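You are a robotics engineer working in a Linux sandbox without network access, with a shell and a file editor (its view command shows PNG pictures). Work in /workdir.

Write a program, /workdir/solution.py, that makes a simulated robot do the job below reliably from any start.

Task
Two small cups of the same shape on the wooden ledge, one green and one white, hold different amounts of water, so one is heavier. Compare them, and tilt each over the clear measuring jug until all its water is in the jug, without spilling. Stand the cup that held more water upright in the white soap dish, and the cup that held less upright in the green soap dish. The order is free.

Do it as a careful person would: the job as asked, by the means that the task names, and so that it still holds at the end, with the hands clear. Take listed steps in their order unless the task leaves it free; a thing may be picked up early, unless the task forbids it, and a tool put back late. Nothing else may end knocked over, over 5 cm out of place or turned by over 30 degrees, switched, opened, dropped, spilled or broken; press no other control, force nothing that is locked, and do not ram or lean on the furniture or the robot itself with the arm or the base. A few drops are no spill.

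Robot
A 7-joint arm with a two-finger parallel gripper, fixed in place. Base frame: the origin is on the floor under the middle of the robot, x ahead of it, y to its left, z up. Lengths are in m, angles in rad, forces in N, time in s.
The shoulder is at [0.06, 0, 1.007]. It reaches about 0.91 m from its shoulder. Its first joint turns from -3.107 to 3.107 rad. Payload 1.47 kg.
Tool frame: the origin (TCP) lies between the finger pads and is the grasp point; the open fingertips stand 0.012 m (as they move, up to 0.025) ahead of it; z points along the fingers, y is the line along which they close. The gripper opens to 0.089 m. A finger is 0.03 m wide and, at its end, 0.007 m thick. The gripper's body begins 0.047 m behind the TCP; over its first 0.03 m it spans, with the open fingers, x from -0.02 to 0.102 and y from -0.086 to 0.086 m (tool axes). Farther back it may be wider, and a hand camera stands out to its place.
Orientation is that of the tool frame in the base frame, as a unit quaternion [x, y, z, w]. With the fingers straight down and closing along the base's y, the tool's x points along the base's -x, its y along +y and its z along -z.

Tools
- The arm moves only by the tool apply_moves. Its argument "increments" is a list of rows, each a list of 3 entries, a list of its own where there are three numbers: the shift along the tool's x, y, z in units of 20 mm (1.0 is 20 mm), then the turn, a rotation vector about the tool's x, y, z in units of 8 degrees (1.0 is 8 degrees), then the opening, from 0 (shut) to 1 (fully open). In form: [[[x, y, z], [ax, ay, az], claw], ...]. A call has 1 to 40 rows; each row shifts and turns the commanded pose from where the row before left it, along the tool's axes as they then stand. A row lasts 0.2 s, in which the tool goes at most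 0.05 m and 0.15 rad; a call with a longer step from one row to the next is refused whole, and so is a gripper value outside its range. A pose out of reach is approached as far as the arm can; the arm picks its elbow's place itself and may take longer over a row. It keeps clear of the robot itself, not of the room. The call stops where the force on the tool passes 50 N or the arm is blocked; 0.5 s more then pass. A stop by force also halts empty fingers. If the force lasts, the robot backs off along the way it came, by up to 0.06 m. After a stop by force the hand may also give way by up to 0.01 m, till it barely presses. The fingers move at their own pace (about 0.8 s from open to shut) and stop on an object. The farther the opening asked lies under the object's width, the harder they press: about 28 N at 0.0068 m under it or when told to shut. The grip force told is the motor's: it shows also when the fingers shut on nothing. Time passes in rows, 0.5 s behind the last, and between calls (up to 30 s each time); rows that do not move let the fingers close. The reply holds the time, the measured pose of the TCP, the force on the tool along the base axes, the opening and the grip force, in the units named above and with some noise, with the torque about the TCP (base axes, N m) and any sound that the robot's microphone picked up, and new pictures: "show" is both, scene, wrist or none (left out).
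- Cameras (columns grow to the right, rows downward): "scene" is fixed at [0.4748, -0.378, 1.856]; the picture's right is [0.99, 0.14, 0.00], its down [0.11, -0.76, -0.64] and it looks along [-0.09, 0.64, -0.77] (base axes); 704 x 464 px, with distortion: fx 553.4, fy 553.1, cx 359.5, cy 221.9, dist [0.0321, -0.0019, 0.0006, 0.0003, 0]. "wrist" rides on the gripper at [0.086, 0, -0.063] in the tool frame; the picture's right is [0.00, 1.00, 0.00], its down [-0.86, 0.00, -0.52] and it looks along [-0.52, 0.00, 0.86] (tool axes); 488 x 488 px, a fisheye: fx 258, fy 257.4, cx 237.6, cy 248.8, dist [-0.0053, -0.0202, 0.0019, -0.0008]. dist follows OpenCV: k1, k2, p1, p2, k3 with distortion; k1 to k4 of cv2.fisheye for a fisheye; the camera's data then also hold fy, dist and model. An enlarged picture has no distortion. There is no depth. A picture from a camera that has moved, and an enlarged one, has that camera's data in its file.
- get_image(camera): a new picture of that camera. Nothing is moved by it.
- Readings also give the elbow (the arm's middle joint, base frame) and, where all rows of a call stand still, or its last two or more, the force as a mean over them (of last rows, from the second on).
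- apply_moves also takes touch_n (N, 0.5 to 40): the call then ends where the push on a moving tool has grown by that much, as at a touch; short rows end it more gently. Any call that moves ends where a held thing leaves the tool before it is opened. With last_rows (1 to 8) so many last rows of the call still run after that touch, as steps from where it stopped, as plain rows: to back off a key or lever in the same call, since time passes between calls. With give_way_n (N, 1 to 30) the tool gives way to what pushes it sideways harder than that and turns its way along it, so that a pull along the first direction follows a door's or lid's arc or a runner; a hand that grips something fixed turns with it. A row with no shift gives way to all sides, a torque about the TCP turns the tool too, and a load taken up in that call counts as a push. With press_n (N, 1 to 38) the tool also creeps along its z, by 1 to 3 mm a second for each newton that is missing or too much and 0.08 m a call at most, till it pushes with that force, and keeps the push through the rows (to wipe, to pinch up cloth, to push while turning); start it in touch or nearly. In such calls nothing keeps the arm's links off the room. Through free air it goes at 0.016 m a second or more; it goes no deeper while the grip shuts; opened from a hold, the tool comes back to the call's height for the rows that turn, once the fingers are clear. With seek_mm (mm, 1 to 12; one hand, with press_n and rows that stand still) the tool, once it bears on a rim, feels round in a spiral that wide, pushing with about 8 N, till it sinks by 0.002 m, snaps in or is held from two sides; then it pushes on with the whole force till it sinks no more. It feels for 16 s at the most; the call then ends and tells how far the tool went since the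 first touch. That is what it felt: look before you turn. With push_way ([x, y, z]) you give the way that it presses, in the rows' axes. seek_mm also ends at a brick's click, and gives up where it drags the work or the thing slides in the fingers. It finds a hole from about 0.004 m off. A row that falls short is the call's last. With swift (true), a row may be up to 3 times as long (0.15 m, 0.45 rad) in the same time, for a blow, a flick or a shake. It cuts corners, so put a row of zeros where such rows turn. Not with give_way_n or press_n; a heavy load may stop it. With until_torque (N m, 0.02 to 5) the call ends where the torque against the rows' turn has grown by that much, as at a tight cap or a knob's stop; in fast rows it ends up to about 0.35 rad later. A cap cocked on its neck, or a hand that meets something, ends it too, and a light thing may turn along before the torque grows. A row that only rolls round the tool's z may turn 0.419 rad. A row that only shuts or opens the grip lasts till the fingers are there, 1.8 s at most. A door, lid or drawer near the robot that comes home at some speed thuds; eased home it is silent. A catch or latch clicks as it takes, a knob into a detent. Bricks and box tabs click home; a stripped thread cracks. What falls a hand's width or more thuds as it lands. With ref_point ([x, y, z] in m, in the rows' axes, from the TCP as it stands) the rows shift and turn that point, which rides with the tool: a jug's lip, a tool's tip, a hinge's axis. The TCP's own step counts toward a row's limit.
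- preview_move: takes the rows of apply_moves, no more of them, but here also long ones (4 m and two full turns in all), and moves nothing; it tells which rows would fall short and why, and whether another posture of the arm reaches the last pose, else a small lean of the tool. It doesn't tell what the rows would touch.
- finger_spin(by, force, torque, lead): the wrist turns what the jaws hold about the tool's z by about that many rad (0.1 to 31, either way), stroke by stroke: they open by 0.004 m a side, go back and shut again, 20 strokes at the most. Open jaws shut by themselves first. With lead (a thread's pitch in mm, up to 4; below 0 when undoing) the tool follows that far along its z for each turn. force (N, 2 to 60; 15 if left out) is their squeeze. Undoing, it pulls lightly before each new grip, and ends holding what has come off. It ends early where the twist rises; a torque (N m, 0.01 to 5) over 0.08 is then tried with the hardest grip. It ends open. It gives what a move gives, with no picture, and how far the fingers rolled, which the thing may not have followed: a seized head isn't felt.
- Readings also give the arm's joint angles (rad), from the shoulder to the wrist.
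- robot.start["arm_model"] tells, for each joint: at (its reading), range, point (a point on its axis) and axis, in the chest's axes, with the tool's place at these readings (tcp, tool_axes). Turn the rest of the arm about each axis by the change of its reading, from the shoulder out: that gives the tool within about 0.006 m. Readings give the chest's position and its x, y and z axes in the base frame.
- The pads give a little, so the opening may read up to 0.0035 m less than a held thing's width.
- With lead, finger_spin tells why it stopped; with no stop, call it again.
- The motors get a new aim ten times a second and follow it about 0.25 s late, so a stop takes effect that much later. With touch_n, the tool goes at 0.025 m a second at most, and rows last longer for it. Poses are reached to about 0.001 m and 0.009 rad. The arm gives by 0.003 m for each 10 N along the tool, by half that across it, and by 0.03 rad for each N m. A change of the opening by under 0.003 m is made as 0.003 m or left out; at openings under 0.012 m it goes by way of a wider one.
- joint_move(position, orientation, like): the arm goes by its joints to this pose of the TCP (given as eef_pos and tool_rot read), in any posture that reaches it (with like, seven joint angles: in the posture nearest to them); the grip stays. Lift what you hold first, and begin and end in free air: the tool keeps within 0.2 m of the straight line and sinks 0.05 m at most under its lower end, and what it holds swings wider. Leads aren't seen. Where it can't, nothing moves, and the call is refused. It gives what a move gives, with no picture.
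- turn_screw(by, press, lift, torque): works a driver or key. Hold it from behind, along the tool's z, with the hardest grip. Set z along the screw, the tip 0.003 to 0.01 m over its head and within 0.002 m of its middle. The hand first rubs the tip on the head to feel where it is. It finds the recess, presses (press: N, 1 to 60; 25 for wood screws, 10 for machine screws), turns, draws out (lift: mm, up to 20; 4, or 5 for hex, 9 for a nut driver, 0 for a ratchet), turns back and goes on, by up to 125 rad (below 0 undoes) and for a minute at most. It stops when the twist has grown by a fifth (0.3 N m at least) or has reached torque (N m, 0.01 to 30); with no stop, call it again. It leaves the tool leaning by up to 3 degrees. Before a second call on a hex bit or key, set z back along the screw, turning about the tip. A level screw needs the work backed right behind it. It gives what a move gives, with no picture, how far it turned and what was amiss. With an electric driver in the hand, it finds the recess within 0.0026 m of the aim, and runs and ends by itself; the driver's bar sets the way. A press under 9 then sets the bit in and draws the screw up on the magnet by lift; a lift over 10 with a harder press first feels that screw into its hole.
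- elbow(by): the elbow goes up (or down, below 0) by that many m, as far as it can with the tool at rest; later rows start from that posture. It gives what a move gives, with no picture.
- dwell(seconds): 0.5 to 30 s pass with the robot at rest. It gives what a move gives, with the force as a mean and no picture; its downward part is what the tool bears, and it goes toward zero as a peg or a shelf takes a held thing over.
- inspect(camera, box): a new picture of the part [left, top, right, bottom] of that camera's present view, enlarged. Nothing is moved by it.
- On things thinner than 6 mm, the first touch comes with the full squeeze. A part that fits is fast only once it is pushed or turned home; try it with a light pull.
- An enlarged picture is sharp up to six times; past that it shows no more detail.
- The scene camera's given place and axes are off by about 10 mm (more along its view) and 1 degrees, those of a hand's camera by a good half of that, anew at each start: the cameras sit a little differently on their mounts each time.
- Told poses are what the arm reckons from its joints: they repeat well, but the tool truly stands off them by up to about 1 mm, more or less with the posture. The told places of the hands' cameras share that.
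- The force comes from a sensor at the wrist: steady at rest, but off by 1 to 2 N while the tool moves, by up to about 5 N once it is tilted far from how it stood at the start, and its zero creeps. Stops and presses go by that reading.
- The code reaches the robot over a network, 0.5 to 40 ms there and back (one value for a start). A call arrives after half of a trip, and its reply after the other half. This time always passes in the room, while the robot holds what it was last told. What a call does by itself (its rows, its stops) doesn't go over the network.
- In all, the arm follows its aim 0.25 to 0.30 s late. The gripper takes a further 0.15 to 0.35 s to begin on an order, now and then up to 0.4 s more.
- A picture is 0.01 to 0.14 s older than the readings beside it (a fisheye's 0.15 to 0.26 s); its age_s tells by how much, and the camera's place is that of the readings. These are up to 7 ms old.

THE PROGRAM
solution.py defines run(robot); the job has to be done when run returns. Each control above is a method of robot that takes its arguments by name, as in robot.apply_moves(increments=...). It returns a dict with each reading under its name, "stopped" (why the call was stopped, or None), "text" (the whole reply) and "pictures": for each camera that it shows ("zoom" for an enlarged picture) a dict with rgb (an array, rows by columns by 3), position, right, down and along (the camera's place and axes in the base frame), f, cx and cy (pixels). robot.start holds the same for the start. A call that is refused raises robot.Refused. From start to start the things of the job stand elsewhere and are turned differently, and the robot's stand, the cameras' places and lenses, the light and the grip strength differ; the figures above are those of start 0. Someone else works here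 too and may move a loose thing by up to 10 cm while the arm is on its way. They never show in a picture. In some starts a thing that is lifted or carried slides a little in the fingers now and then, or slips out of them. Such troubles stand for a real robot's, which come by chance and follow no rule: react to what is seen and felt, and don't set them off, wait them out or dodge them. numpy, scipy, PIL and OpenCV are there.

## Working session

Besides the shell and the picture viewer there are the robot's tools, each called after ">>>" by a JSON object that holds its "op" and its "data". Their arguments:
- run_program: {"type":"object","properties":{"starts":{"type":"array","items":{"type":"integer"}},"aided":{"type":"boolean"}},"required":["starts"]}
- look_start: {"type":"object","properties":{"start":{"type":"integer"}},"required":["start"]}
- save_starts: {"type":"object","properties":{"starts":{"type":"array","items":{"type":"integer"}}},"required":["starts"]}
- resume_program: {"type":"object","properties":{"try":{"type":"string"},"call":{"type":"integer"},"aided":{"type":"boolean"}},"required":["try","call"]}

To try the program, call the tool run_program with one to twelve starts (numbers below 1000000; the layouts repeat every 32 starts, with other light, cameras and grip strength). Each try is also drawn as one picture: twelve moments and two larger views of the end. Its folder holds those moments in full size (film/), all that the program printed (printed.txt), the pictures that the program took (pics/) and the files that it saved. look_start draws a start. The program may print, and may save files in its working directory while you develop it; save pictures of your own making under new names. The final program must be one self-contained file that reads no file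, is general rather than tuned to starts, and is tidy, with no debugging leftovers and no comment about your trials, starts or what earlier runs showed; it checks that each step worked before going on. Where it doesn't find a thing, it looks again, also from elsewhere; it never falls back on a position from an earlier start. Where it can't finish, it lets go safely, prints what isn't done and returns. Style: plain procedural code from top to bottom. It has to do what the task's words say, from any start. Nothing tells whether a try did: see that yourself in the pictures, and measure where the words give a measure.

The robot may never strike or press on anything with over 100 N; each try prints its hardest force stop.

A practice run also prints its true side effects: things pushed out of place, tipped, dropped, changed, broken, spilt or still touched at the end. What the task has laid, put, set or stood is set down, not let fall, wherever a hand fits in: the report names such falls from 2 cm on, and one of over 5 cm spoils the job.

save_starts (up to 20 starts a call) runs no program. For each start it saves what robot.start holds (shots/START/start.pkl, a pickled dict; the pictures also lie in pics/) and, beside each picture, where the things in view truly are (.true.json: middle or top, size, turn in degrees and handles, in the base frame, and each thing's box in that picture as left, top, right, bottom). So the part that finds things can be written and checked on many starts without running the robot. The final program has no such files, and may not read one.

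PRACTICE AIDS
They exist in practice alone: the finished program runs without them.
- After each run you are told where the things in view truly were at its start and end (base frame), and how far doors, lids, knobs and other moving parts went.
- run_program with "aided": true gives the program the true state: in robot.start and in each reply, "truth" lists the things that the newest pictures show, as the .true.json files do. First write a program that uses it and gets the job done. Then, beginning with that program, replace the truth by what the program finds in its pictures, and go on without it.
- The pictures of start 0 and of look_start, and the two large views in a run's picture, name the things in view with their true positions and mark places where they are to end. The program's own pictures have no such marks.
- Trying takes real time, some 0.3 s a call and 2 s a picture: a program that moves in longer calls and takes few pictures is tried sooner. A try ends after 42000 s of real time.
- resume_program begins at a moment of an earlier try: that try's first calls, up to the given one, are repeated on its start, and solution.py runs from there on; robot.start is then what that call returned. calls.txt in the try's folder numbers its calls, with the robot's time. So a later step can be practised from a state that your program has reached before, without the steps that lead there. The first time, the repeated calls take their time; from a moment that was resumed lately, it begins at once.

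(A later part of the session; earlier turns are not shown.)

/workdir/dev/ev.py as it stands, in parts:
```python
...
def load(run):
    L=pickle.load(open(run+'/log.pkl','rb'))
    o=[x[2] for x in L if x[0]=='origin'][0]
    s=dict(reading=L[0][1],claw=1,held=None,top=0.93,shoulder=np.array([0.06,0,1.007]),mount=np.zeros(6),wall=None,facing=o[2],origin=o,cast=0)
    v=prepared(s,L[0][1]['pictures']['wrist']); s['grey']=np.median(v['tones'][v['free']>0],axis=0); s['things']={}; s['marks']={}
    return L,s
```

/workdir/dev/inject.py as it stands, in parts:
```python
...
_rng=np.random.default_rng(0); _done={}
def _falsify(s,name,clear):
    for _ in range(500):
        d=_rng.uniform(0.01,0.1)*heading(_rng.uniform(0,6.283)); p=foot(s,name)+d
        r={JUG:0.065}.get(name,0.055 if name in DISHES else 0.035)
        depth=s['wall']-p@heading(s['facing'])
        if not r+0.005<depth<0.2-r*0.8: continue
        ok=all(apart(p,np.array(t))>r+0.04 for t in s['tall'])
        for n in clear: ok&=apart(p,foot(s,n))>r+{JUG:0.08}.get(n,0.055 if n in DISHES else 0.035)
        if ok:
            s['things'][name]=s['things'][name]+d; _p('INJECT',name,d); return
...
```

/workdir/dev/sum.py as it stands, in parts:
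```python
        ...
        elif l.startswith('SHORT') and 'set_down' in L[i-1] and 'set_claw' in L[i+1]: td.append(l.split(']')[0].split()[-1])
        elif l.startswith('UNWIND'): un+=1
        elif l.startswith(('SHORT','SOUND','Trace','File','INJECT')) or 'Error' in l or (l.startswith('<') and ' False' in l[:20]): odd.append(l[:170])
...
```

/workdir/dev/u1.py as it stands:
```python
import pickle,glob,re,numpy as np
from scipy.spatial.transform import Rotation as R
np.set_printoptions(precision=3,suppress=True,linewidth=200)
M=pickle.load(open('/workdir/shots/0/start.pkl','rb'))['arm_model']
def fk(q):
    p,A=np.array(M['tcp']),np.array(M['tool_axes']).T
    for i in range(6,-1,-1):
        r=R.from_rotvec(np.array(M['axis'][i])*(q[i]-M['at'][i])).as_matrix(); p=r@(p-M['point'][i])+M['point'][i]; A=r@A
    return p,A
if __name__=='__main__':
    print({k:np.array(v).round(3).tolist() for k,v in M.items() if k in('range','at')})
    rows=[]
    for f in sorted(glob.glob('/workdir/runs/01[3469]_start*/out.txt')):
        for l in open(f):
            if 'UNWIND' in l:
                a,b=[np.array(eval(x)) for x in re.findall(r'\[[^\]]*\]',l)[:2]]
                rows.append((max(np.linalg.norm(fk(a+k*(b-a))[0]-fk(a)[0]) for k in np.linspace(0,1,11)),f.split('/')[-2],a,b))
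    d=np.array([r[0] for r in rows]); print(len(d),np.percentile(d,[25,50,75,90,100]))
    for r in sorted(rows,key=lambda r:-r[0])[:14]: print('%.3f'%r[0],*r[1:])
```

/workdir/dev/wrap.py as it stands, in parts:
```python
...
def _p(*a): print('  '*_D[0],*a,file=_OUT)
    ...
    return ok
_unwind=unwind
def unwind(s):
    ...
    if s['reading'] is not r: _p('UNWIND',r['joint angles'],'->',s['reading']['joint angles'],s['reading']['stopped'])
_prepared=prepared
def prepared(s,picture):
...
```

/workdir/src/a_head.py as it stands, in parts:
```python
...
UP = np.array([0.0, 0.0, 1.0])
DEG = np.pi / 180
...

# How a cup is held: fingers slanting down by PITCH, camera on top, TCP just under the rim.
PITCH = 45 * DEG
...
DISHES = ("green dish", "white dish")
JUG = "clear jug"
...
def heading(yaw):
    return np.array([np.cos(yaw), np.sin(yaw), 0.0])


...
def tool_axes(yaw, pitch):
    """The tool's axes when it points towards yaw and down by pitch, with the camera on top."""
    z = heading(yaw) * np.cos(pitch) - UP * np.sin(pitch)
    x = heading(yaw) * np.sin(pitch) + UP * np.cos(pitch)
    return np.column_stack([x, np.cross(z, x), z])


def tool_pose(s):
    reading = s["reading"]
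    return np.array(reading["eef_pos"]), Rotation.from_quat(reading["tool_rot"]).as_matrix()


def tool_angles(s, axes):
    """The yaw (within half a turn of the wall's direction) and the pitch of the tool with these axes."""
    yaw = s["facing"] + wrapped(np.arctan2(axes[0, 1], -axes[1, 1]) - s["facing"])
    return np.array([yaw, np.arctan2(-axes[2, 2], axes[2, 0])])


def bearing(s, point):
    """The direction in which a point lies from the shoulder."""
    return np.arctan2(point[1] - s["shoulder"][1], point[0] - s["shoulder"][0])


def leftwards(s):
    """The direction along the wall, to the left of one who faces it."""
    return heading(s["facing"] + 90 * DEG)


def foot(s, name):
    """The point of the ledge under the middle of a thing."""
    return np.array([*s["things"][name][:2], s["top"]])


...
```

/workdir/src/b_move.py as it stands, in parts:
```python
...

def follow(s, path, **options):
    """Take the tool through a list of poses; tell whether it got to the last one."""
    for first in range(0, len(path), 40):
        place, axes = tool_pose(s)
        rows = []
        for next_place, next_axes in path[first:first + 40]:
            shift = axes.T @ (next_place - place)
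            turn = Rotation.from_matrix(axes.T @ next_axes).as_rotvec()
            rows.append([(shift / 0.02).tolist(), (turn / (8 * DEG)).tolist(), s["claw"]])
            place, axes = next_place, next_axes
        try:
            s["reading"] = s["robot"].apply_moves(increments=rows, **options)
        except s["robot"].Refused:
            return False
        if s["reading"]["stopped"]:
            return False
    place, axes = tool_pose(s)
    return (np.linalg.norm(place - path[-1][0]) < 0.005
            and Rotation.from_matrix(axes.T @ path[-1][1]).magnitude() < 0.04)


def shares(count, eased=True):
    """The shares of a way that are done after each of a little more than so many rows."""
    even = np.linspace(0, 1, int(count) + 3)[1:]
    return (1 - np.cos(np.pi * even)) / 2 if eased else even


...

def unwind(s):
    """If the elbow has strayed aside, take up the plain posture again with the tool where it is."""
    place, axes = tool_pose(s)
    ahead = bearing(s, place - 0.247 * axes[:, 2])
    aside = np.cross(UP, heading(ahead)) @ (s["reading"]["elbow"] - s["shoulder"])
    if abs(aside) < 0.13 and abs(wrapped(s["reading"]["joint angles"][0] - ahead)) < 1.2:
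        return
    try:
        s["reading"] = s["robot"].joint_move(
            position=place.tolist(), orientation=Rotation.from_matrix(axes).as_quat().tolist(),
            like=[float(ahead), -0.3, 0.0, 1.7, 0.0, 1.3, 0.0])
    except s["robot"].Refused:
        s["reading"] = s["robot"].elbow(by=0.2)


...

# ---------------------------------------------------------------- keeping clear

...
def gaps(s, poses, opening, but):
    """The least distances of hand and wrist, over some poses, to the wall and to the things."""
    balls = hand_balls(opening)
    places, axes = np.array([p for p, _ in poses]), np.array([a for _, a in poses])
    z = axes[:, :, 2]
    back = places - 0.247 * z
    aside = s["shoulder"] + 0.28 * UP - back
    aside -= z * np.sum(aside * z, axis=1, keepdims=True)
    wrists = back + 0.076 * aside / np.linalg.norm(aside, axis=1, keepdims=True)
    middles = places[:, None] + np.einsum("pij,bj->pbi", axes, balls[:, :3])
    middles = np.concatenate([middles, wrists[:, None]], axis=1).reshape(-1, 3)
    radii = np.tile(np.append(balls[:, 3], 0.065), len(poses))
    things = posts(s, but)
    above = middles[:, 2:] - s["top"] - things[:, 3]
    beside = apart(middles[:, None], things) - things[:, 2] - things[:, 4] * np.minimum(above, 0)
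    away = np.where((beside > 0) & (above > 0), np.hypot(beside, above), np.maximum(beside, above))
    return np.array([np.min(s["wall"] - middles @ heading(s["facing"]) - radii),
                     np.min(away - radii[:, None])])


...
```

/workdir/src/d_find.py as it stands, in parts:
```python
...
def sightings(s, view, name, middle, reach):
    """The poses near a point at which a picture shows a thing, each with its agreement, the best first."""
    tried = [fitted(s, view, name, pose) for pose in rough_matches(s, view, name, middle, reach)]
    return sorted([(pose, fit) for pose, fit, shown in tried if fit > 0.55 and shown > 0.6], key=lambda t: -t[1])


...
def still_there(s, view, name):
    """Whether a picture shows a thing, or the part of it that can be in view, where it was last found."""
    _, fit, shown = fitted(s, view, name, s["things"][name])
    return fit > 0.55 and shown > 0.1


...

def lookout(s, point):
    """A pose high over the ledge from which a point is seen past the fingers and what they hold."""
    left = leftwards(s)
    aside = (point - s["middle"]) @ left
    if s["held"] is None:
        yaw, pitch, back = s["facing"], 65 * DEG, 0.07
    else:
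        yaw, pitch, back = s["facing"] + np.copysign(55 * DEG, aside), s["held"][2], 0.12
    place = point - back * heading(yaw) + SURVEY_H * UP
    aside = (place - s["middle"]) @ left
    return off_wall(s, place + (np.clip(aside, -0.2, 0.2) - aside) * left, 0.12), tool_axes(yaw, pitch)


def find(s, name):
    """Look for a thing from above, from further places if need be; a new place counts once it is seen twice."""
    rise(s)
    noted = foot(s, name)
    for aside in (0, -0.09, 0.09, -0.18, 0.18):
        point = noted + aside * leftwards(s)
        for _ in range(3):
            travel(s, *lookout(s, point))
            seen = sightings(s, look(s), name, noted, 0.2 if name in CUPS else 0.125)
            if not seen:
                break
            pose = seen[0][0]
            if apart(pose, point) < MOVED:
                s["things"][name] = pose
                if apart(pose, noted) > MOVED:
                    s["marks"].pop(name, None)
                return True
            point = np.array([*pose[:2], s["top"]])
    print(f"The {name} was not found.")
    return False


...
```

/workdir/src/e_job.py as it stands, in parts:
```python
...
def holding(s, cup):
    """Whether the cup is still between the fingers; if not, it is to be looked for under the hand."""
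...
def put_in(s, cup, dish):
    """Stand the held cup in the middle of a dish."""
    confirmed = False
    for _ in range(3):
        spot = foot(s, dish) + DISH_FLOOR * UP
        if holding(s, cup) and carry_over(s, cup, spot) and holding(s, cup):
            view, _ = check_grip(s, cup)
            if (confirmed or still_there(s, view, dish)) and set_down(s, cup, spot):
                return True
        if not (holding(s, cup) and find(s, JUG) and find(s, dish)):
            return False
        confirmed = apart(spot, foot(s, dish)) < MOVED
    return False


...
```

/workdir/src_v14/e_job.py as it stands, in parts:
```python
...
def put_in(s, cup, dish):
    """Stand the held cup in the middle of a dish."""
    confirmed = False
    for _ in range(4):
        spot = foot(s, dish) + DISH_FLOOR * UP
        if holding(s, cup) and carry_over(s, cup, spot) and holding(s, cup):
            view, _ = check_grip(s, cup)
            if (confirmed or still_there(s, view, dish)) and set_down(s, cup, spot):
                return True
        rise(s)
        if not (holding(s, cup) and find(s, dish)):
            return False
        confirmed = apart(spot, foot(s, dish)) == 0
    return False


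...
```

```bash
cd /workdir && grep -i -B1 -A2 "elbow" runs/006_start0/printed.txt | head -20 | cut -c1-200; cat > solution.py <<'E'
import numpy as np
from scipy import optimize
from scipy.spatial.transform import Rotation as R
np.set_printoptions(precision=2,suppress=True,linewidth=200)
import pickle
def run(robot):
    r=robot.start; M=r['arm_model']
    def fk(q):
        p,A=np.array(M['tcp']),np.eye(3)
        for i in range(6,-1,-1):
            t=R.from_rotvec(np.array(M['axis'][i])*(q[i]-M['at'][i])).as_matrix(); p=t@(p-M['point'][i])+M['point'][i]; A=t@A
        return p,A
    def show(n,r): print(n,r['time'],np.array(r['joint angles']),np.array(r['elbow']),np.array(r['eef_pos'])*1000,r['stopped'])
    show('start',r)
    for k in range(2):
        q=np.array(r['joint angles']); p0,A0=fk(q); want=q.copy(); want[0]-=0.4; want[2]+=0.3
        def res(x):
            p,A=fk(x); return np.r_[(p-p0)*1000,R.from_matrix(A@A0.T).as_rotvec()*300,x-want]
        x=optimize.least_squares(res,q).x; print('like',x)
        r=robot.joint_move(position=r['eef_pos'],orientation=r['tool_rot'],like=x.tolist()); show('jm',r)
    for k in range(3):
        r=robot.elbow(by=0.2); show('elbow',r); print(r['text'][:160].replace('\n',' | '))
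E
```

```text
(no output)
```

>>> {"op": "resume_program", "data": {"try": "014_start14", "call": 98}}

```text
start 14: the program ran to its end; ended at 252 s after 5 calls; force stops 0; side effects: candle cup is still touched; picture: runs/020_start14/film.png
truly, at the start (base frame, m): candle cup middle [0.554, 0.144, 0.956], turned -28.0 degrees; measuring jug middle [0.492, 0.3, 1.002], turned 135.0 degrees; soap dish middle [0.692, 0.119, 0.941], turned -163.0 degrees; candle cup middle [0.403, 0.416, 0.956], turned 86.0 degrees; soap dish middle [0.299, 0.53, 0.941], turned -125.0 degrees
truly, at the end (base frame, m): candle cup middle [0.69, 0.12, 1.135], turned -61.0 degrees; measuring jug middle [0.563, 0.264, 1.002], turned 135.0 degrees; soap dish middle [0.692, 0.119, 0.941], turned -163.0 degrees; candle cup middle [0.298, 0.529, 0.96], turned -156.0 degrees; soap dish middle [0.299, 0.53, 0.941], turned -125.0 degrees; beige face flannel middle [0.794, -0.009, 0.933], its own corners [[0.923, -0.017, 0.933], [0.806, 0.116, 0.933], [0.671, 0.0, 0.933], [0.788, -0.133, 0.933]], 100% lying open
start 247.0 [ 2.04 -0.67 -1.57  1.62 -0.38  0.81 -0.43] [ 0.19 -0.14  1.24] [ 690.6  121.6 1153.9] None
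like [ 2.04 -0.71 -1.55  1.62 -0.43  0.82 -0.39]
jm 247.8 [ 2.04 -0.69 -1.56  1.62 -0.41  0.81 -0.41] [ 0.19 -0.14  1.23] [ 690.6  121.8 1153.9] None
like [ 2.04 -0.72 -1.53  1.62 -0.46  0.83 -0.38]
jm 248.6 [ 2.04 -0.71 -1.54  1.62 -0.44  0.82 -0.39] [ 0.19 -0.15  1.23] [ 690.5  121.9 1153.9] None
elbow 250.1 [ 2.29 -0.25 -2.1   1.63  0.36  0.8  -0.87] [ 0.16 -0.04  1.28] [ 690.4  122.3 1153.9] None
time: 250.1 | eef_pos: [0.6904, 0.1223, 1.1539] | tool_rot: [0.853, 0.361, 0.346, -0.148] | contact_force: [0.2, -0.3, -0.7] | torque: [0.05, 0.0, 0.03] | opening: 0.0568
elbow 251.6 [ 3.   -0.15 -2.93  1.61  0.62  0.88 -1.02] [ 0.15 -0.    1.29] [ 690.6  121.8 1153.9] None
time: 251.6 | eef_pos: [0.6906, 0.1218, 1.1539] | tool_rot: [0.853, 0.361, 0.345, -0.149] | contact_force: [0.2, -0.2, -1.0] | torque: [0.04, 0.0, 0.02] | opening: 0.0568
elbow 252.5 [ 3.   -0.15 -2.93  1.61  0.62  0.88 -1.02] [ 0.15 -0.    1.29] [ 690.6  121.8 1153.8] None
time: 252.5 | eef_pos: [0.6906, 0.1218, 1.1538] | tool_rot: [0.853, 0.361, 0.345, -0.149] | contact_force: [0.4, 0.0, -1.1] | torque: [0.04, 0.02, 0.02] | opening: 0.0568
```

```bash
cd /workdir && python - <<'E'
exec(open('dev/u1.py').read().split("if __name__")[0])
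from scipy import optimize
print(np.array(M['point']),np.array(M['axis']))
for j4 in (1.6,1.8,2.0,2.1,2.2,2.3,2.4):
    j6=optimize.brentq(lambda j:fk([0,0,0,j4,0,j,0])[1][2,2]+0.7071,0,j4)
    p,A=fk([0,0,0,j4,0,j6,0]); print(j4,round(j6,2),p-M['point'][0],A[:,2],A[:,0])
print([np.round(np.add(s['chest position'],s['arm_model']['point'][0]),3).tolist() for s in (pickle.load(open(f'shots/{k}/start.pkl','rb')) for k in (1,2,5,12,15))])
E
```

```text
[[ 0.06   0.     0.   ]
 [ 0.06   0.     0.   ]
 [ 0.018 -0.059  0.284]
 [ 0.048 -0.018  0.297]
 [ 0.183  0.163  0.566]
 [ 0.183  0.163  0.566]
 [ 0.229  0.224  0.469]] [[ 0.     0.     1.   ]
 [-0.812  0.584  0.   ]
 [-0.145 -0.201  0.969]
 [-0.803  0.596  0.004]
 [ 0.477  0.639  0.604]
 [-0.801  0.599 -0.001]
 [ 0.001 -0.001 -1.   ]]
1.6 0.76 [ 0.625 -0.     0.24 ] [ 0.707 -0.    -0.707] [ 0.707 -0.     0.707]
1.8 0.56 [ 0.632 -0.     0.17 ] [ 0.707 -0.    -0.707] [ 0.707 -0.     0.707]Traceback (most recent call last):
  File "<stdin>", line 5, in <module>
    r = _zeros._brentq(f, a, b, xtol, rtol, maxiter, args, full_output, disp)
ValueError: f(a) and f(b) must have different signs
```

```bash
cd /workdir && python - <<'E'
exec(open('dev/u1.py').read().split("if __name__")[0])
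for j4 in (0.5,0.6,0.7,0.8,0.9,1.0,1.2):
    p,A=fk([0,0,0,j4,0,2.356-j4,0]); print(j4,p-M['point'][0],A[:,2])
print([np.round(np.add(s['chest position'],s['arm_model']['point'][0]),3).tolist() for s in (pickle.load(open(f'shots/{k}/start.pkl','rb')) for k in (1,2,5,12,15))])
# wrist turned sideways
from scipy import optimize
def axes(yaw,p):
    h=np.array([np.cos(yaw),np.sin(yaw),0]); U=np.array([0,0,1.]); z=h*np.cos(p)-U*np.sin(p); x=h*np.sin(p)+U*np.cos(p); return np.column_stack([x,np.cross(z,x),z])
for j4 in (0.9,1.1,1.3):
    w=optimize.least_squares(lambda w:(fk([0,0,0,j4,*w])[1]-axes(1.2,0.785)).ravel(),[0.5,1.5,0]).x; print(j4,w,fk([0,0,0,j4,*w])[0]-M['point'][0])
E
```

```text
0.5 [0.377 0.    0.51 ] [ 0.707 -0.    -0.707]
0.6 [ 0.41  -0.     0.499] [ 0.707 -0.    -0.707]
0.7 [ 0.442 -0.     0.484] [ 0.707 -0.    -0.707]
0.8 [ 0.472 -0.     0.467] [ 0.707 -0.    -0.707]
0.9 [ 0.501 -0.     0.446] [ 0.707 -0.    -0.707]
1.0 [ 0.527 -0.     0.423] [ 0.707 -0.    -0.707]
1.2 [ 0.572 -0.     0.369] [ 0.707 -0.    -0.707]
[[0.06, -0.0, 1.007], [0.06, 0.0, 1.007], [0.06, 0.0, 1.007], [0.06, -0.0, 1.007], [0.06, 0.0, 1.007]]
0.9 [ 0.746  1.812 -0.851] [0.402 0.175 0.428]
1.1 [ 0.724  1.663 -0.987] [0.456 0.167 0.373]
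1.3 [ 0.721  1.513 -1.119] [0.497 0.16  0.308]
```

```bash
cd /workdir && cat > dev/edit.py <<'E'
def sub(f,a,b):
    t=open(f).read(); assert t.count(a)==1,(f,a,t.count(a)); open(f,'w').write(t.replace(a,b))
def block(f,a,b,new):
    t=open(f).read(); i=t.index(a); j=t.index(b,i+1) if b else len(t); open(f,'w').write(t[:i]+new+t[j:])
A,B,C,D,E,W,I='src/a_head.py','src/b_move.py','src/c_see.py','src/d_find.py','src/e_job.py','dev/wrap.py','dev/inject.py'
E
python - <<'EOF'
exec(open('dev/edit.py').read())
block(B,'def unwind(','# ---------------------------------------------------------------- keeping clear','''def glide(s, place, axes):
    """Go straight to a pose, with the fingers' line level and the wrist on the room's side all the way."""
    here, axes_here = tool_pose(s)
    angles = tool_angles(s, axes_here)
    swing = tool_angles(s, axes) - angles
    count = max(np.linalg.norm(place - here) / (0.013 if s["laden"] else 0.02), np.linalg.norm(swing) / 0.07)
    return follow(s, [(here + k * (place - here), tool_axes(*angles + k * swing)) for k in shares(count)])


def raise_elbow(s, leeway):
    """Raise the elbow if it has strayed from the upright plane through shoulder and wrist."""
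    for _ in range(3):
        place, axes = tool_pose(s)
        aside = heading(bearing(s, place - WRIST_BACK * axes[:, 2]) + 90 * DEG)
        if abs(aside @ (s["reading"]["elbow"] - s["shoulder"])) > leeway:
            call(s, s["robot"].elbow, by=0.2)


def wound(s):
    """Whether the first and the third joint are turned far against each other."""
    return abs(s["reading"]["joint angles"][2]) > 1.3


def unwind(s):
    """Undo a wound shoulder. That is done with the upper arm upright, as it then hardly moves the hand."""
    if glide(s, s["shoulder"] + 0.41 * heading(s["facing"]) + 0.5 * UP, tool_axes(s["facing"], PITCH)):
        raise_elbow(s, 0.01)
        if abs(s["reading"]["joint angles"][1]) < 0.15:
            call(s, s["robot"].joint_move, position=s["reading"]["eef_pos"], orientation=s["reading"]["tool_rot"],
                 like=[float(s["facing"]), 0.0, 0.0, 0.6, 0.0, 1.76, 0.0])


def travel(s, place, axes):
    """Go to a pose high over the things, and keep the arm in its plain posture."""
    for _ in range(2):
        if wound(s) and s["held"] is None:
            unwind(s)
        arrived = glide(s, place, axes)
        if s["reading"]["stopped"]:
            return False
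        raise_elbow(s, 0.2 if wound(s) else 0.1)
        if arrived:
            return True
    return False


''')
sub(B,'''        try:
            s["reading"] = s["robot"].apply_moves(increments=rows, **options)
        except s["robot"].Refused:
            return False
        if s["reading"]["stopped"]:
            return False
''','''        if not call(s, s["robot"].apply_moves, increments=rows, **options):
            return False
''')
sub(B,'def follow(','''def call(s, control, **arguments):
    """Use one of the robot's controls and keep its reply; tell whether it was neither refused nor stopped."""
    try:
        s["reading"] = control(**arguments)
    except s["robot"].Refused:
        return False
    return not s["reading"]["stopped"]


def follow(''')
sub(B,'back = places - 0.247 * z','back = places - WRIST_BACK * z')
sub(B,'wrists = back + 0.076 * aside','wrists = back + WRIST_ASIDE * aside')
sub(A,'# How a cup is held','''# How far the wrist's bend lies behind the TCP and beside the tool's axis.
WRIST_BACK, WRIST_ASIDE = 0.247, 0.076

# How a cup is held''')
sub(D,'return fit > 0.55 and shown > 0.1','return fit > (0.68 if name in DISHES else 0.55) and shown > 0.04')
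sub(D,'if fit > 0.55 and shown > 0.6]','if fit > 0.55 and shown > 0.55]')
block(D,'def lookout(','    place = point - back','''def lookout(s, name, point):
    """A pose high over the ledge from which a thing at a point is seen past the fingers and what they hold."""
    left = leftwards(s)
    if s["held"] is None:
        yaw, pitch, back = s["facing"], 65 * DEG, 0.07
    else:
        yaw = s["facing"] + np.copysign(65 * DEG, (foot(s, name) - s["middle"]) @ left)
        pitch, back = s["held"][2], 0.14 if name == JUG else 0.19
''')
sub(D,'lookout(s, point))','lookout(s, name, point))')
sub(E,'''        if not (holding(s, cup) and find(s, JUG) and find(s, dish)):
            return False
        confirmed''','''        if not (holding(s, cup) and find(s, dish)):
            return False
        find(s, JUG)
        confirmed''')
block(W,'_unwind=unwind','_prepared=prepared','''def _posture(name):
    f=globals()[name]
    def g(s,*a):
        r=s['reading']; f(s,*a)
        if s['reading'] is not r: _p(name.upper(),r['joint angles'],'->',s['reading']['joint angles'],s['reading']['stopped'],'laden'*s['laden'])
    globals()[name]=g
_posture('unwind'); _posture('raise_elbow')
''')
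sub('dev/sum.py',"elif l.startswith('UNWIND'): un+=1","elif l.startswith('RAISE') and 'None' in l: un+=1\n        elif l.startswith(('UNWIND','RAISE')): odd.append(l)")
sub(I,'''def _falsify(s,name,clear):
''','''def _falsify(s,name,clear):
    key=(name,tuple(clear))
    if key in _done: return
    _done[key]=1
''')
EOF
cat src/*.py dev/wrap.py dev/inject.py > solution.py; rm -f runs/015_start{32,44}/log.pkl runs/019_start{34,44}/log.pkl; df -h /workdir | tail -1
```

```text
/dev/vda        252G  4.2G   77G   6% /
```

>>> {"op": "run_program", "data": {"starts": [44,34,46,47,37]}}

```text
start 44: the program ran to its end; ended at 362 s after 156 calls; force stops 0; side effects: none; picture: runs/021_start44/film.png
truly, at the start (base frame, m): candle cup middle [0.197, -0.545, 0.956], turned 15.0 degrees; measuring jug middle [0.279, -0.411, 1.002], turned 157.0 degrees; soap dish middle [0.143, -0.636, 0.941], turned -52.0 degrees; candle cup middle [0.459, -0.354, 0.956], turned 132.0 degrees; soap dish middle [0.499, -0.212, 0.941], turned 145.0 degrees; toilet roll middle [0.549, -0.085, 1.172], turned -115.0 degrees; toilet roll middle [0.576, -0.088, 1.075], turned -65.0 degrees; air freshener can middle [0.622, -0.177, 1.075], turned 15.0 degrees
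truly, at the end (base frame, m): candle cup middle [0.144, -0.638, 0.96], turned -22.0 degrees; measuring jug middle [0.279, -0.411, 1.002], turned 157.0 degrees; soap dish middle [0.143, -0.636, 0.941], turned -51.0 degrees; candle cup middle [0.502, -0.212, 0.96], turned -169.0 degrees; soap dish middle [0.499, -0.212, 0.941], turned 145.0 degrees; toilet roll middle [0.549, -0.085, 1.172], turned -115.0 degrees; toilet roll middle [0.576, -0.088, 1.075], turned -65.0 degrees; air freshener can middle [0.622, -0.177, 1.075], turned 15.0 degrees; toilet roll middle [0.581, -0.075, 0.978], turned -105.0 degrees; tall pillar candle middle [0.696, -0.095, 1.025], turned -45.0 degrees
green cup: 26 mm of water, white cup: 13 mm of water
The green cup is emptied into the jug and stands in the white dish.
The white cup is emptied into the jug and stands in the green dish.

start 34: the program ran to its end; ended at 396 s after 172 calls; force stops 0; side effects: none; picture: runs/021_start34/film.png
truly, at the start (base frame, m): candle cup middle [0.506, 0.079, 0.956], turned 31.0 degrees; measuring jug middle [0.422, 0.195, 1.002], turned 31.0 degrees; soap dish middle [0.595, 0.041, 0.941], turned 45.0 degrees; candle cup middle [0.301, 0.26, 0.956], turned -134.0 degrees; soap dish middle [0.252, 0.458, 0.941], turned -73.0 degrees; toilet roll middle [0.078, 0.497, 1.172], turned -25.0 degrees
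truly, at the end (base frame, m): candle cup middle [0.596, 0.04, 0.96], turned -28.0 degrees; measuring jug middle [0.422, 0.195, 1.002], turned 31.0 degrees; soap dish middle [0.595, 0.041, 0.941], turned 45.0 degrees; candle cup middle [0.251, 0.459, 0.96], turned -68.0 degrees; soap dish middle [0.252, 0.458, 0.941], turned -72.0 degrees; toilet roll middle [0.078, 0.497, 1.172], turned -25.0 degrees; air freshener can middle [0.17, 0.571, 1.075], turned 105.0 degrees; toilet roll middle [0.081, 0.524, 1.075], turned 25.0 degrees; toilet roll middle [0.069, 0.53, 0.978], turned -15.0 degrees; tall pillar candle middle [0.088, 0.644, 1.025], turned 45.0 degrees
green cup: 30 mm of water, white cup: 16 mm of water
The green cup is emptied into the jug and stands in the white dish.
The white cup is emptied into the jug and stands in the green dish.

start 46: the program ran to its end; ended at 364 s after 154 calls; force stops 0; side effects: none; picture: runs/021_start46/film.png
truly, at the start (base frame, m): candle cup middle [0.554, 0.144, 0.956], turned -28.0 degrees; measuring jug middle [0.492, 0.3, 1.002], turned 135.0 degrees; soap dish middle [0.692, 0.119, 0.941], turned -163.0 degrees; candle cup middle [0.403, 0.416, 0.956], turned 86.0 degrees; soap dish middle [0.299, 0.53, 0.941], turned -125.0 degrees; toilet roll middle [0.162, 0.555, 1.172], turned -25.0 degrees; toilet roll middle [0.165, 0.582, 1.075], turned 25.0 degrees
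truly, at the end (base frame, m): candle cup middle [0.693, 0.119, 0.96], turned -47.0 degrees; measuring jug middle [0.492, 0.3, 1.002], turned 135.0 degrees; soap dish middle [0.692, 0.119, 0.941], turned -163.0 degrees; candle cup middle [0.299, 0.531, 0.96], turned -168.0 degrees; soap dish middle [0.299, 0.53, 0.941], turned -125.0 degrees; toilet roll middle [0.162, 0.555, 1.172], turned -25.0 degrees; air freshener can middle [0.254, 0.629, 1.075], turned 105.0 degrees; toilet roll middle [0.165, 0.582, 1.075], turned 25.0 degrees; toilet roll middle [0.152, 0.588, 0.978], turned -15.0 degrees; tall pillar candle middle [0.172, 0.702, 1.025], turned 45.0 degrees
green cup: 26 mm of water, white cup: 14 mm of water
The green cup is emptied into the jug and stands in the white dish.
The white cup is emptied into the jug and stands in the green dish.

start 47: the program ran to its end; ended at 379 s after 168 calls; force stops 0; side effects: none; picture: runs/021_start47/film.png
truly, at the start (base frame, m): candle cup middle [0.664, 0.278, 0.956], turned -169.0 degrees; measuring jug middle [0.513, 0.348, 1.002], turned 47.0 degrees; soap dish middle [0.746, 0.17, 0.941], turned 71.0 degrees; candle cup middle [0.465, 0.496, 0.956], turned 92.0 degrees; soap dish middle [0.303, 0.515, 0.941], turned -169.0 degrees; toilet roll middle [0.186, 0.602, 1.172], turned -25.0 degrees; toilet roll middle [0.189, 0.629, 1.075], turned 25.0 degrees; white hand towel middle [-0.022, 0.721, 1.317], its own corners [[-0.066, 0.668, 1.156], [-0.047, 0.676, 0.986], [-0.074, 0.799, 1.305], [-0.016, 0.721, 1.695]], 10% lying open
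truly, at the end (base frame, m): candle cup middle [0.664, 0.278, 0.956], turned -169.0 degrees; measuring jug middle [0.513, 0.348, 1.002], turned 47.0 degrees; soap dish middle [0.746, 0.17, 0.941], turned 71.0 degrees; candle cup middle [0.465, 0.496, 0.956], turned 92.0 degrees; soap dish middle [0.303, 0.515, 0.941], turned -169.0 degrees
green cup: 24 mm of water, white cup: 16 mm of water
Not done: the green cup is neither emptied into the jug nor in the white dish.
Not done: the white cup is neither emptied into the jug nor in the green dish.

start 37: the program ran to its end; ended at 375 s after 158 calls; force stops 0; side effects: none; picture: runs/021_start37/film.png
truly, at the start (base frame, m): candle cup middle [0.415, -0.379, 0.956], turned -124.0 degrees; measuring jug middle [0.486, -0.252, 1.002], turned 153.0 degrees; soap dish middle [0.29, -0.438, 0.941], turned 105.0 degrees; candle cup middle [0.654, -0.167, 0.956], turned 153.0 degrees; soap dish middle [0.647, -0.013, 0.941], turned 126.0 degrees
truly, at the end (base frame, m): candle cup middle [0.288, -0.438, 0.96], turned -155.0 degrees; measuring jug middle [0.486, -0.252, 1.002], turned 153.0 degrees; soap dish middle [0.29, -0.438, 0.941], turned 105.0 degrees; candle cup middle [0.647, -0.014, 0.96], turned -135.0 degrees; soap dish middle [0.647, -0.013, 0.941], turned 126.0 degrees; toilet roll middle [0.732, 0.086, 1.172], turned -115.0 degrees; toilet roll middle [0.759, 0.083, 1.075], turned -65.0 degrees; air freshener can middle [0.805, -0.006, 1.075], turned 15.0 degrees; toilet roll middle [0.764, 0.096, 0.978], turned -105.0 degrees; tall pillar candle middle [0.879, 0.076, 1.025], turned -45.0 degrees
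green cup: 23 mm of water, white cup: 16 mm of water
The green cup is emptied into the jug and stands in the white dish.
The white cup is emptied into the jug and stands in the green dish.
```

```bash
cd /workdir && python dev/sum.py 021 60 | grep -v "INJECT\|still_there" | cut -c1-165 | sed 's/pitch.*//'; grep -c RAISE runs/021_*/out.txt
```

```text
021_start34 fits {'cup': 0.75, 'jug': 0.7, 'dish': 0.8} rim 0.5736 room 0.0179 
      UNWIND [2.47, 0.401, -2.466, 2.173, 0.422, 0.518, -0.223] -> [2.128, 0.0, -1.312, 0.597, -0.026, 1.756, 0.009] None
021_start37 fits {'cup': 0.63, 'jug': 0.81, 'dish': 0.82} rim 0.5882 room 0.0079 
      SHORT 157.6 [-8.4  4.6 -1.5]  0.0559 [-0.3, 0.2, -0.8] [-2.791, -0.742, 2.115, 0.354, -0.208, 2.197, 1.286]
      SHORT 158.4 [-7.9  2.9 -1.9]  0.0559 [-0.2, 0.3, -1.0] [-2.782, -0.737, 2.112, 0.374, -0.208, 2.187, 1.29]
      SHORT 335.7 [-12.2  -6.6  -1. ]  0.0593 [0.0, -0.1, -0.4] [0.0, 0.71, 0.812, 0.311, -1.66, 2.414, 1.456]
      SHORT 336.4 [-11.8  -6.1  -0.6]  0.0593 [-0.1, 0.0, -0.7] [-0.003, 0.714, 0.853, 0.312, -1.698, 2.419, 1.457]
021_start44 fits {'cup': 0.75, 'jug': 0.69, 'dish': 0.81} rim 0.6566 room 0.0157 
      SHORT 275.1 [28.  -4.6 -0.5]  0.0584 [0.2, -0.5, -1.5] [1.166, -0.777, -1.724, 0.414, -0.108, 2.173, -1.215]
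021_start46 fits {'cup': 0.74, 'jug': 0.79, 'dish': 0.78} rim 0.5985 room 0.0134 
      SHORT 151.5 [-12.2  -2.2  -1.9]  0.058 [-0.2, -0.1, -0.3] [2.777, -0.808, -1.651, 0.424, -0.166, 2.124, -1.164]
      SHORT 152.2 [-12.2  -2.1  -1.8]  0.058 [-0.7, 0.2, -0.4] [2.796, -0.812, -1.662, 0.398, -0.169, 2.135, -1.164]
021_start47 fits {'cup': 0.55} rim 0.6234 room 0.0097 
      < pick_up  False
      < pick_up  False
      < pick_up  False
      < pick_up  False
      < serve  False
      < pick_up  False
      < pick_up  False
      < pick_up  False
      < pick_up  False
      < serve  False
runs/021_start34/out.txt:11
runs/021_start37/out.txt:4
runs/021_start44/out.txt:2
runs/021_start46/out.txt:1
runs/021_start47/out.txt:0
```

```bash
cd /workdir && wc -l src/*.py dev/*.py && cat src/a_head.py src/b_move.py
```

```text
   112 src/a_head.py
   194 src/b_move.py
   174 src/c_see.py
   215 src/d_find.py
   285 src/e_job.py
    40 dev/c1.py
    41 dev/e1.py
    61 dev/e2.py
    46 dev/e3.py
    13 dev/e4.py
    34 dev/e5.py
    88 dev/e6.py
     5 dev/edit.py
    10 dev/ev.py
    20 dev/g1.py
    18 dev/g2.py
    30 dev/inject.py
    27 dev/j1.py
    12 dev/j2.py
    14 dev/j3.py
    17 dev/j4.py
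    18 dev/j5.py
    29 dev/j6.py
    15 dev/j7.py
    12 dev/j8.py
    14 dev/j9.py
    13 dev/lay.py
    52 dev/lib0.py
    39 dev/mc.py
    10 dev/mont.py
    24 dev/sum.py
    29 dev/t1.py
    27 dev/t2.py
    17 dev/t3.py
    16 dev/t4.py
    21 dev/t5.py
    22 dev/t6.py
    20 dev/t7.py
    11 dev/t8.py
    14 dev/t9.py
    19 dev/u1.py
     7 dev/v1.py
     8 dev/v2.py
    11 dev/v3.py
    14 dev/v4.py
    23 dev/v5.py
    17 dev/v6.py
    17 dev/v7.py
    58 dev/wrap.py
  2033 total
"""Compare the water in two cups, pour both into the jug and stand each in its soap dish."""
import cv2
import numpy as np
from scipy import ndimage, optimize
from scipy.spatial.transform import Rotation

UP = np.array([0.0, 0.0, 1.0])
DEG = np.pi / 180

# Sizes of the things, in metres.
CUP_R, CUP_H, CUP_MOUTH_R, CUP_FLOOR_R, CUP_DEPTH = 0.0298, 0.053, 0.0267, 0.0226, 0.046
JUG_R, JUG_H, JUG_SPOUT, JUG_HANDLE, JUG_TAPER = 0.0605, 0.145, 0.073, 0.101, 0.08
DISH_L, DISH_W, DISH_H, DISH_FLOOR = 0.110, 0.079, 0.022, 0.004
LEDGE_H, LEDGE_DEPTH, LEDGE_SLIT = 0.93, 0.2, 0.004

# How far the wrist's bend lies behind the TCP and beside the tool's axis.
WRIST_BACK, WRIST_ASIDE = 0.247, 0.076

# How a cup is held: fingers slanting down by PITCH, camera on top, TCP just under the rim.
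PITCH = 45 * DEG
GRASP_H = 0.046
SPAN = 0.089
OPEN, SHUT, LOOSE, AJAR = 0.86, 0.5, 0.8, 0.35

# Heights of the TCP over the ledge, and its least distance from the wall on the way.
SURVEY_H, CARRY_H, HOVER_H = 0.36, 0.225, 0.10
WALL_ROOM = 0.06

# The room that the hand should have beside the things; it may come that much nearer to the wall.
SPARE = 0.006

# A thing that is seen farther than this from its noted place has been moved.
MOVED = 0.007

CUPS = ("green cup", "white cup")
DISHES = ("green dish", "white dish")
JUG = "clear jug"


# ---------------------------------------------------------------- geometry

def heading(yaw):
    return np.array([np.cos(yaw), np.sin(yaw), 0.0])


def turned(vector):
    return Rotation.from_rotvec(vector).as_matrix()


def wrapped(angle):
    return (angle + np.pi) % (2 * np.pi) - np.pi


def apart(one, other):
    """The level distance between places."""
    return np.linalg.norm(one[..., :2] - other[..., :2], axis=-1)


def combinations(*ranges):
    return np.stack(np.meshgrid(*ranges), axis=-1).reshape(-1, len(ranges))


def tool_axes(yaw, pitch):
    """The tool's axes when it points towards yaw and down by pitch, with the camera on top."""
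    z = heading(yaw) * np.cos(pitch) - UP * np.sin(pitch)
    x = heading(yaw) * np.sin(pitch) + UP * np.cos(pitch)
    return np.column_stack([x, np.cross(z, x), z])


def tool_pose(s):
    reading = s["reading"]
    return np.array(reading["eef_pos"]), Rotation.from_quat(reading["tool_rot"]).as_matrix()


def tool_angles(s, axes):
    """The yaw (within half a turn of the wall's direction) and the pitch of the tool with these axes."""
    yaw = s["facing"] + wrapped(np.arctan2(axes[0, 1], -axes[1, 1]) - s["facing"])
    return np.array([yaw, np.arctan2(-axes[2, 2], axes[2, 0])])


def bearing(s, point):
    """The direction in which a point lies from the shoulder."""
    return np.arctan2(point[1] - s["shoulder"][1], point[0] - s["shoulder"][0])


def leftwards(s):
    """The direction along the wall, to the left of one who faces it."""
    return heading(s["facing"] + 90 * DEG)


def foot(s, name):
    """The point of the ledge under the middle of a thing."""
    return np.array([*s["things"][name][:2], s["top"]])


def row_middle(s):
    return np.mean([foot(s, name) for name in s["things"]], axis=0)


def off_wall(s, place, room):
    """A place, drawn back as far as it takes to leave some room to the wall."""
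    ahead = heading(s["facing"])
    return place - max(place @ ahead + room - s["wall"], 0) * ahead


def holding_pose(s, rim, yaw):
    """The tool's pose that has the held cup upright, with the middle of its rim at a point."""
    x, z, pitch = s["held"]
    axes = tool_axes(yaw, pitch)
    return rim - axes @ [x, 0.0, z], axes


# ---------------------------------------------------------------- moving

def call(s, control, **arguments):
    """Use one of the robot's controls and keep its reply; tell whether it was neither refused nor stopped."""
    try:
        s["reading"] = control(**arguments)
    except s["robot"].Refused:
        return False
    return not s["reading"]["stopped"]


def follow(s, path, **options):
    """Take the tool through a list of poses; tell whether it got to the last one."""
    for first in range(0, len(path), 40):
        place, axes = tool_pose(s)
        rows = []
        for next_place, next_axes in path[first:first + 40]:
            shift = axes.T @ (next_place - place)
            turn = Rotation.from_matrix(axes.T @ next_axes).as_rotvec()
            rows.append([(shift / 0.02).tolist(), (turn / (8 * DEG)).tolist(), s["claw"]])
            place, axes = next_place, next_axes
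        if not call(s, s["robot"].apply_moves, increments=rows, **options):
            return False
    place, axes = tool_pose(s)
    return (np.linalg.norm(place - path[-1][0]) < 0.005
            and Rotation.from_matrix(axes.T @ path[-1][1]).magnitude() < 0.04)


def shares(count, eased=True):
    """The shares of a way that are done after each of a little more than so many rows."""
    even = np.linspace(0, 1, int(count) + 3)[1:]
    return (1 - np.cos(np.pi * even)) / 2 if eased else even


def straight(start, end, step, eased=True):
    """Poses along the straight way between two poses, on average a step apart."""
    turn = Rotation.from_matrix(start[1].T @ end[1]).as_rotvec()
    count = max(np.linalg.norm(end[0] - start[0]) / step, np.linalg.norm(turn) / 0.07)
    return [(start[0] + k * (end[0] - start[0]), start[1] @ turned(k * turn)) for k in shares(count, eased)]


def go(s, place, axes, step=0.015, **options):
    path = straight(tool_pose(s), (place, axes), step, eased="touch_n" not in options)
    return follow(s, path, **options)


def rise(s):
    """Go up to the carrying height; once over the cups, also draw back from the wall."""
    place, axes = tool_pose(s)
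    for height, room in ((HOVER_H, 0), (CARRY_H, WALL_ROOM)):
        if place[2] < s["top"] + height - 0.01:
            go(s, off_wall(s, np.array([*place[:2], s["top"] + height]), room), axes, 0.01)


def set_claw(s, claw):
    s["claw"] = claw
    s["reading"] = s["robot"].apply_moves(increments=[[[0, 0, 0], [0, 0, 0], claw]] * 2)


def glide(s, place, axes):
    """Go straight to a pose, with the fingers' line level and the wrist on the room's side all the way."""
    here, axes_here = tool_pose(s)
    angles = tool_angles(s, axes_here)
    swing = tool_angles(s, axes) - angles
    count = max(np.linalg.norm(place - here) / (0.013 if s["laden"] else 0.02), np.linalg.norm(swing) / 0.07)
    return follow(s, [(here + k * (place - here), tool_axes(*angles + k * swing)) for k in shares(count)])


def raise_elbow(s, leeway):
    """Raise the elbow if it has strayed from the upright plane through shoulder and wrist."""
    for _ in range(3):
        place, axes = tool_pose(s)
        aside = heading(bearing(s, place - WRIST_BACK * axes[:, 2]) + 90 * DEG)
        if abs(aside @ (s["reading"]["elbow"] - s["shoulder"])) > leeway:
            call(s, s["robot"].elbow, by=0.2)


def wound(s):
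    """Whether the first and the third joint are turned far against each other."""
    return abs(s["reading"]["joint angles"][2]) > 1.3


def unwind(s):
    """Undo a wound shoulder. That is done with the upper arm upright, as it then hardly moves the hand."""
    if glide(s, s["shoulder"] + 0.41 * heading(s["facing"]) + 0.5 * UP, tool_axes(s["facing"], PITCH)):
        raise_elbow(s, 0.01)
        if abs(s["reading"]["joint angles"][1]) < 0.15:
            call(s, s["robot"].joint_move, position=s["reading"]["eef_pos"], orientation=s["reading"]["tool_rot"],
                 like=[float(s["facing"]), 0.0, 0.0, 0.6, 0.0, 1.76, 0.0])


def travel(s, place, axes):
    """Go to a pose high over the things, and keep the arm in its plain posture."""
    for _ in range(2):
        if wound(s) and s["held"] is None:
            unwind(s)
        arrived = glide(s, place, axes)
        if s["reading"]["stopped"]:
            return False
        raise_elbow(s, 0.2 if wound(s) else 0.1)
        if arrived:
            return True
    return False


# ---------------------------------------------------------------- keeping clear

def hand_balls(opening):
    """The hand and its camera as balls (x, y, z, radius) in the tool's frame."""
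    wide = (opening - 0.058) / 0.031
    pad, tip = opening / 2, 0.022 - 0.010 * wide
    half = [(x, pad + 0.006, tip - back, 0.009) for x in (-0.009, 0.009) for back in (0.007, 0.02, 0.033)]
    half += [(x, pad + 0.013, tip - 0.045, 0.011) for x in (-0.007, 0.007)]
    half += [(x, 0.058 + 0.013 * wide, -0.038 - 0.013 * wide, 0.012) for x in (-0.005, 0.005)]
    half += [(0, 0.068 + 0.009 * wide, -0.054 - 0.013 * wide, 0.011), (0, 0.056, -0.072, 0.013),
             (0, 0.030, -0.068, 0.027), (0, 0.024, -0.095, 0.031), (0, 0.013, -0.125, 0.037),
             (0.092, 0.005, -0.078, 0.018)]
    middle = [(0, 0, -0.068, 0.027), (-0.04, 0, -0.092, 0.024), (-0.04, 0, -0.112, 0.024),
              (0.06, 0, -0.103, 0.015),
              (0, 0, -0.165, 0.05), (0, 0, -0.21, 0.047), (0, 0, -0.255, 0.052)]
    return np.array(half + [(x, -y, z, r) for x, y, z, r in half] + middle)


def posts(s, but):
    """What stands on the ledge, as upright cones (x, y, radius at the top, height, taper)."""
    x, y, yaw = s["things"][JUG]
    body, spout = (0, JUG_R, JUG_H, JUG_TAPER), (0.014 - JUG_SPOUT, 0.015, JUG_H, 0.3)
    handle = [(reach, 0.015, JUG_H - 0.008, 0) for reach in (JUG_R + 0.008, JUG_HANDLE - 0.012)]
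    jug = [(x + reach * np.cos(yaw), y + reach * np.sin(yaw), *shape) for reach, *shape in (body, spout, *handle)]
    cups = [(*s["things"][name][:2], CUP_R, CUP_H + DISH_FLOOR, 0) for name in CUPS if name != but]
    return np.array(jug + cups + s["tall"])


def gaps(s, poses, opening, but):
    """The least distances of hand and wrist, over some poses, to the wall and to the things."""
    balls = hand_balls(opening)
    places, axes = np.array([p for p, _ in poses]), np.array([a for _, a in poses])
    z = axes[:, :, 2]
    back = places - WRIST_BACK * z
    aside = s["shoulder"] + 0.28 * UP - back
    aside -= z * np.sum(aside * z, axis=1, keepdims=True)
    wrists = back + WRIST_ASIDE * aside / np.linalg.norm(aside, axis=1, keepdims=True)
    middles = places[:, None] + np.einsum("pij,bj->pbi", axes, balls[:, :3])
    middles = np.concatenate([middles, wrists[:, None]], axis=1).reshape(-1, 3)
    radii = np.tile(np.append(balls[:, 3], 0.065), len(poses))
    things = posts(s, but)
    above = middles[:, 2:] - s["top"] - things[:, 3]
    beside = apart(middles[:, None], things) - things[:, 2] - things[:, 4] * np.minimum(above, 0)
    away = np.where((beside > 0) & (above > 0), np.hypot(beside, above), np.maximum(beside, above))
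    return np.array([np.min(s["wall"] - middles @ heading(s["facing"]) - radii),
                     np.min(away - radii[:, None])])


def freest(s, choices, ways, dislikes, opening, but):
    """The choice whose way (a list of poses) is least crowded, and the room that it leaves."""
    rooms = np.array([gaps(s, poses, opening, but) for poses in ways])
    best = np.argmin(np.sum(np.exp(-rooms / 0.008), axis=1) + dislikes)
    return choices[best], np.min(rooms[best] + [SPARE, 0])


def freest_yaw(s, spot, pitch, claw, cup):
    """The hand's best heading for going straight down to a cup's place, and the room that it leaves."""
    yaws = s["facing"] + np.arange(-90, 91, 5) * DEG
    ways = [[(spot + height * UP, tool_axes(yaw, pitch)) for height in np.linspace(GRASP_H, CARRY_H, 13)]
            for yaw in yaws]
    return freest(s, yaws, ways, 0.02 * wrapped(yaws - bearing(s, spot)) ** 2, claw * SPAN, cup)


def pouring_poses(s, plan, tilts):
    """The tool's poses that tilt the held cup about its lip, low over the jug's mouth."""
    towards, skew, inset = plan
    way = heading(towards)
    lip = foot(s, JUG) + JUG_H * UP + 0.016 * way - inset * heading(s["facing"])
    offset, axes = holding_pose(s, -CUP_R * way, towards + skew)
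    poses = []
    for tilt in tilts:
        over = np.interp(tilt / DEG, [0, 20, 35, 60, 85, 110], [0.072, 0.048, 0.032, 0.022, 0.022, 0.032])
        tip = turned(np.cross(UP, way) * tilt)
        poses.append((lip + over * UP + tip @ offset, tip @ axes))
    return poses


def freest_pour(s, cup):
    """The best way of pouring (direction, skew of the hand, inset from the wall), and the room that it leaves."""
    plans = np.array([(s["facing"] + side * angle * DEG, -side * skew * DEG, inset)
                      for side in (-1, 1) for angle in (70, 80, 90, 100, 110, 120)
                      for skew in (0, 8, 16) for inset in (0.0, 0.007, 0.014)])
    ways = [pouring_poses(s, plan, np.linspace(0, 110, 8) * DEG) for plan in plans]
    towards, skews, insets = plans.T
    swings = np.abs(towards - tool_angles(s, tool_pose(s)[1])[0])
    dislikes = 0.08 * (skews / (16 * DEG)) ** 2 + 0.08 * (insets / 0.014) ** 2 + 0.005 * swings
    return freest(s, plans, ways, dislikes, 2 * CUP_R, cup)
```

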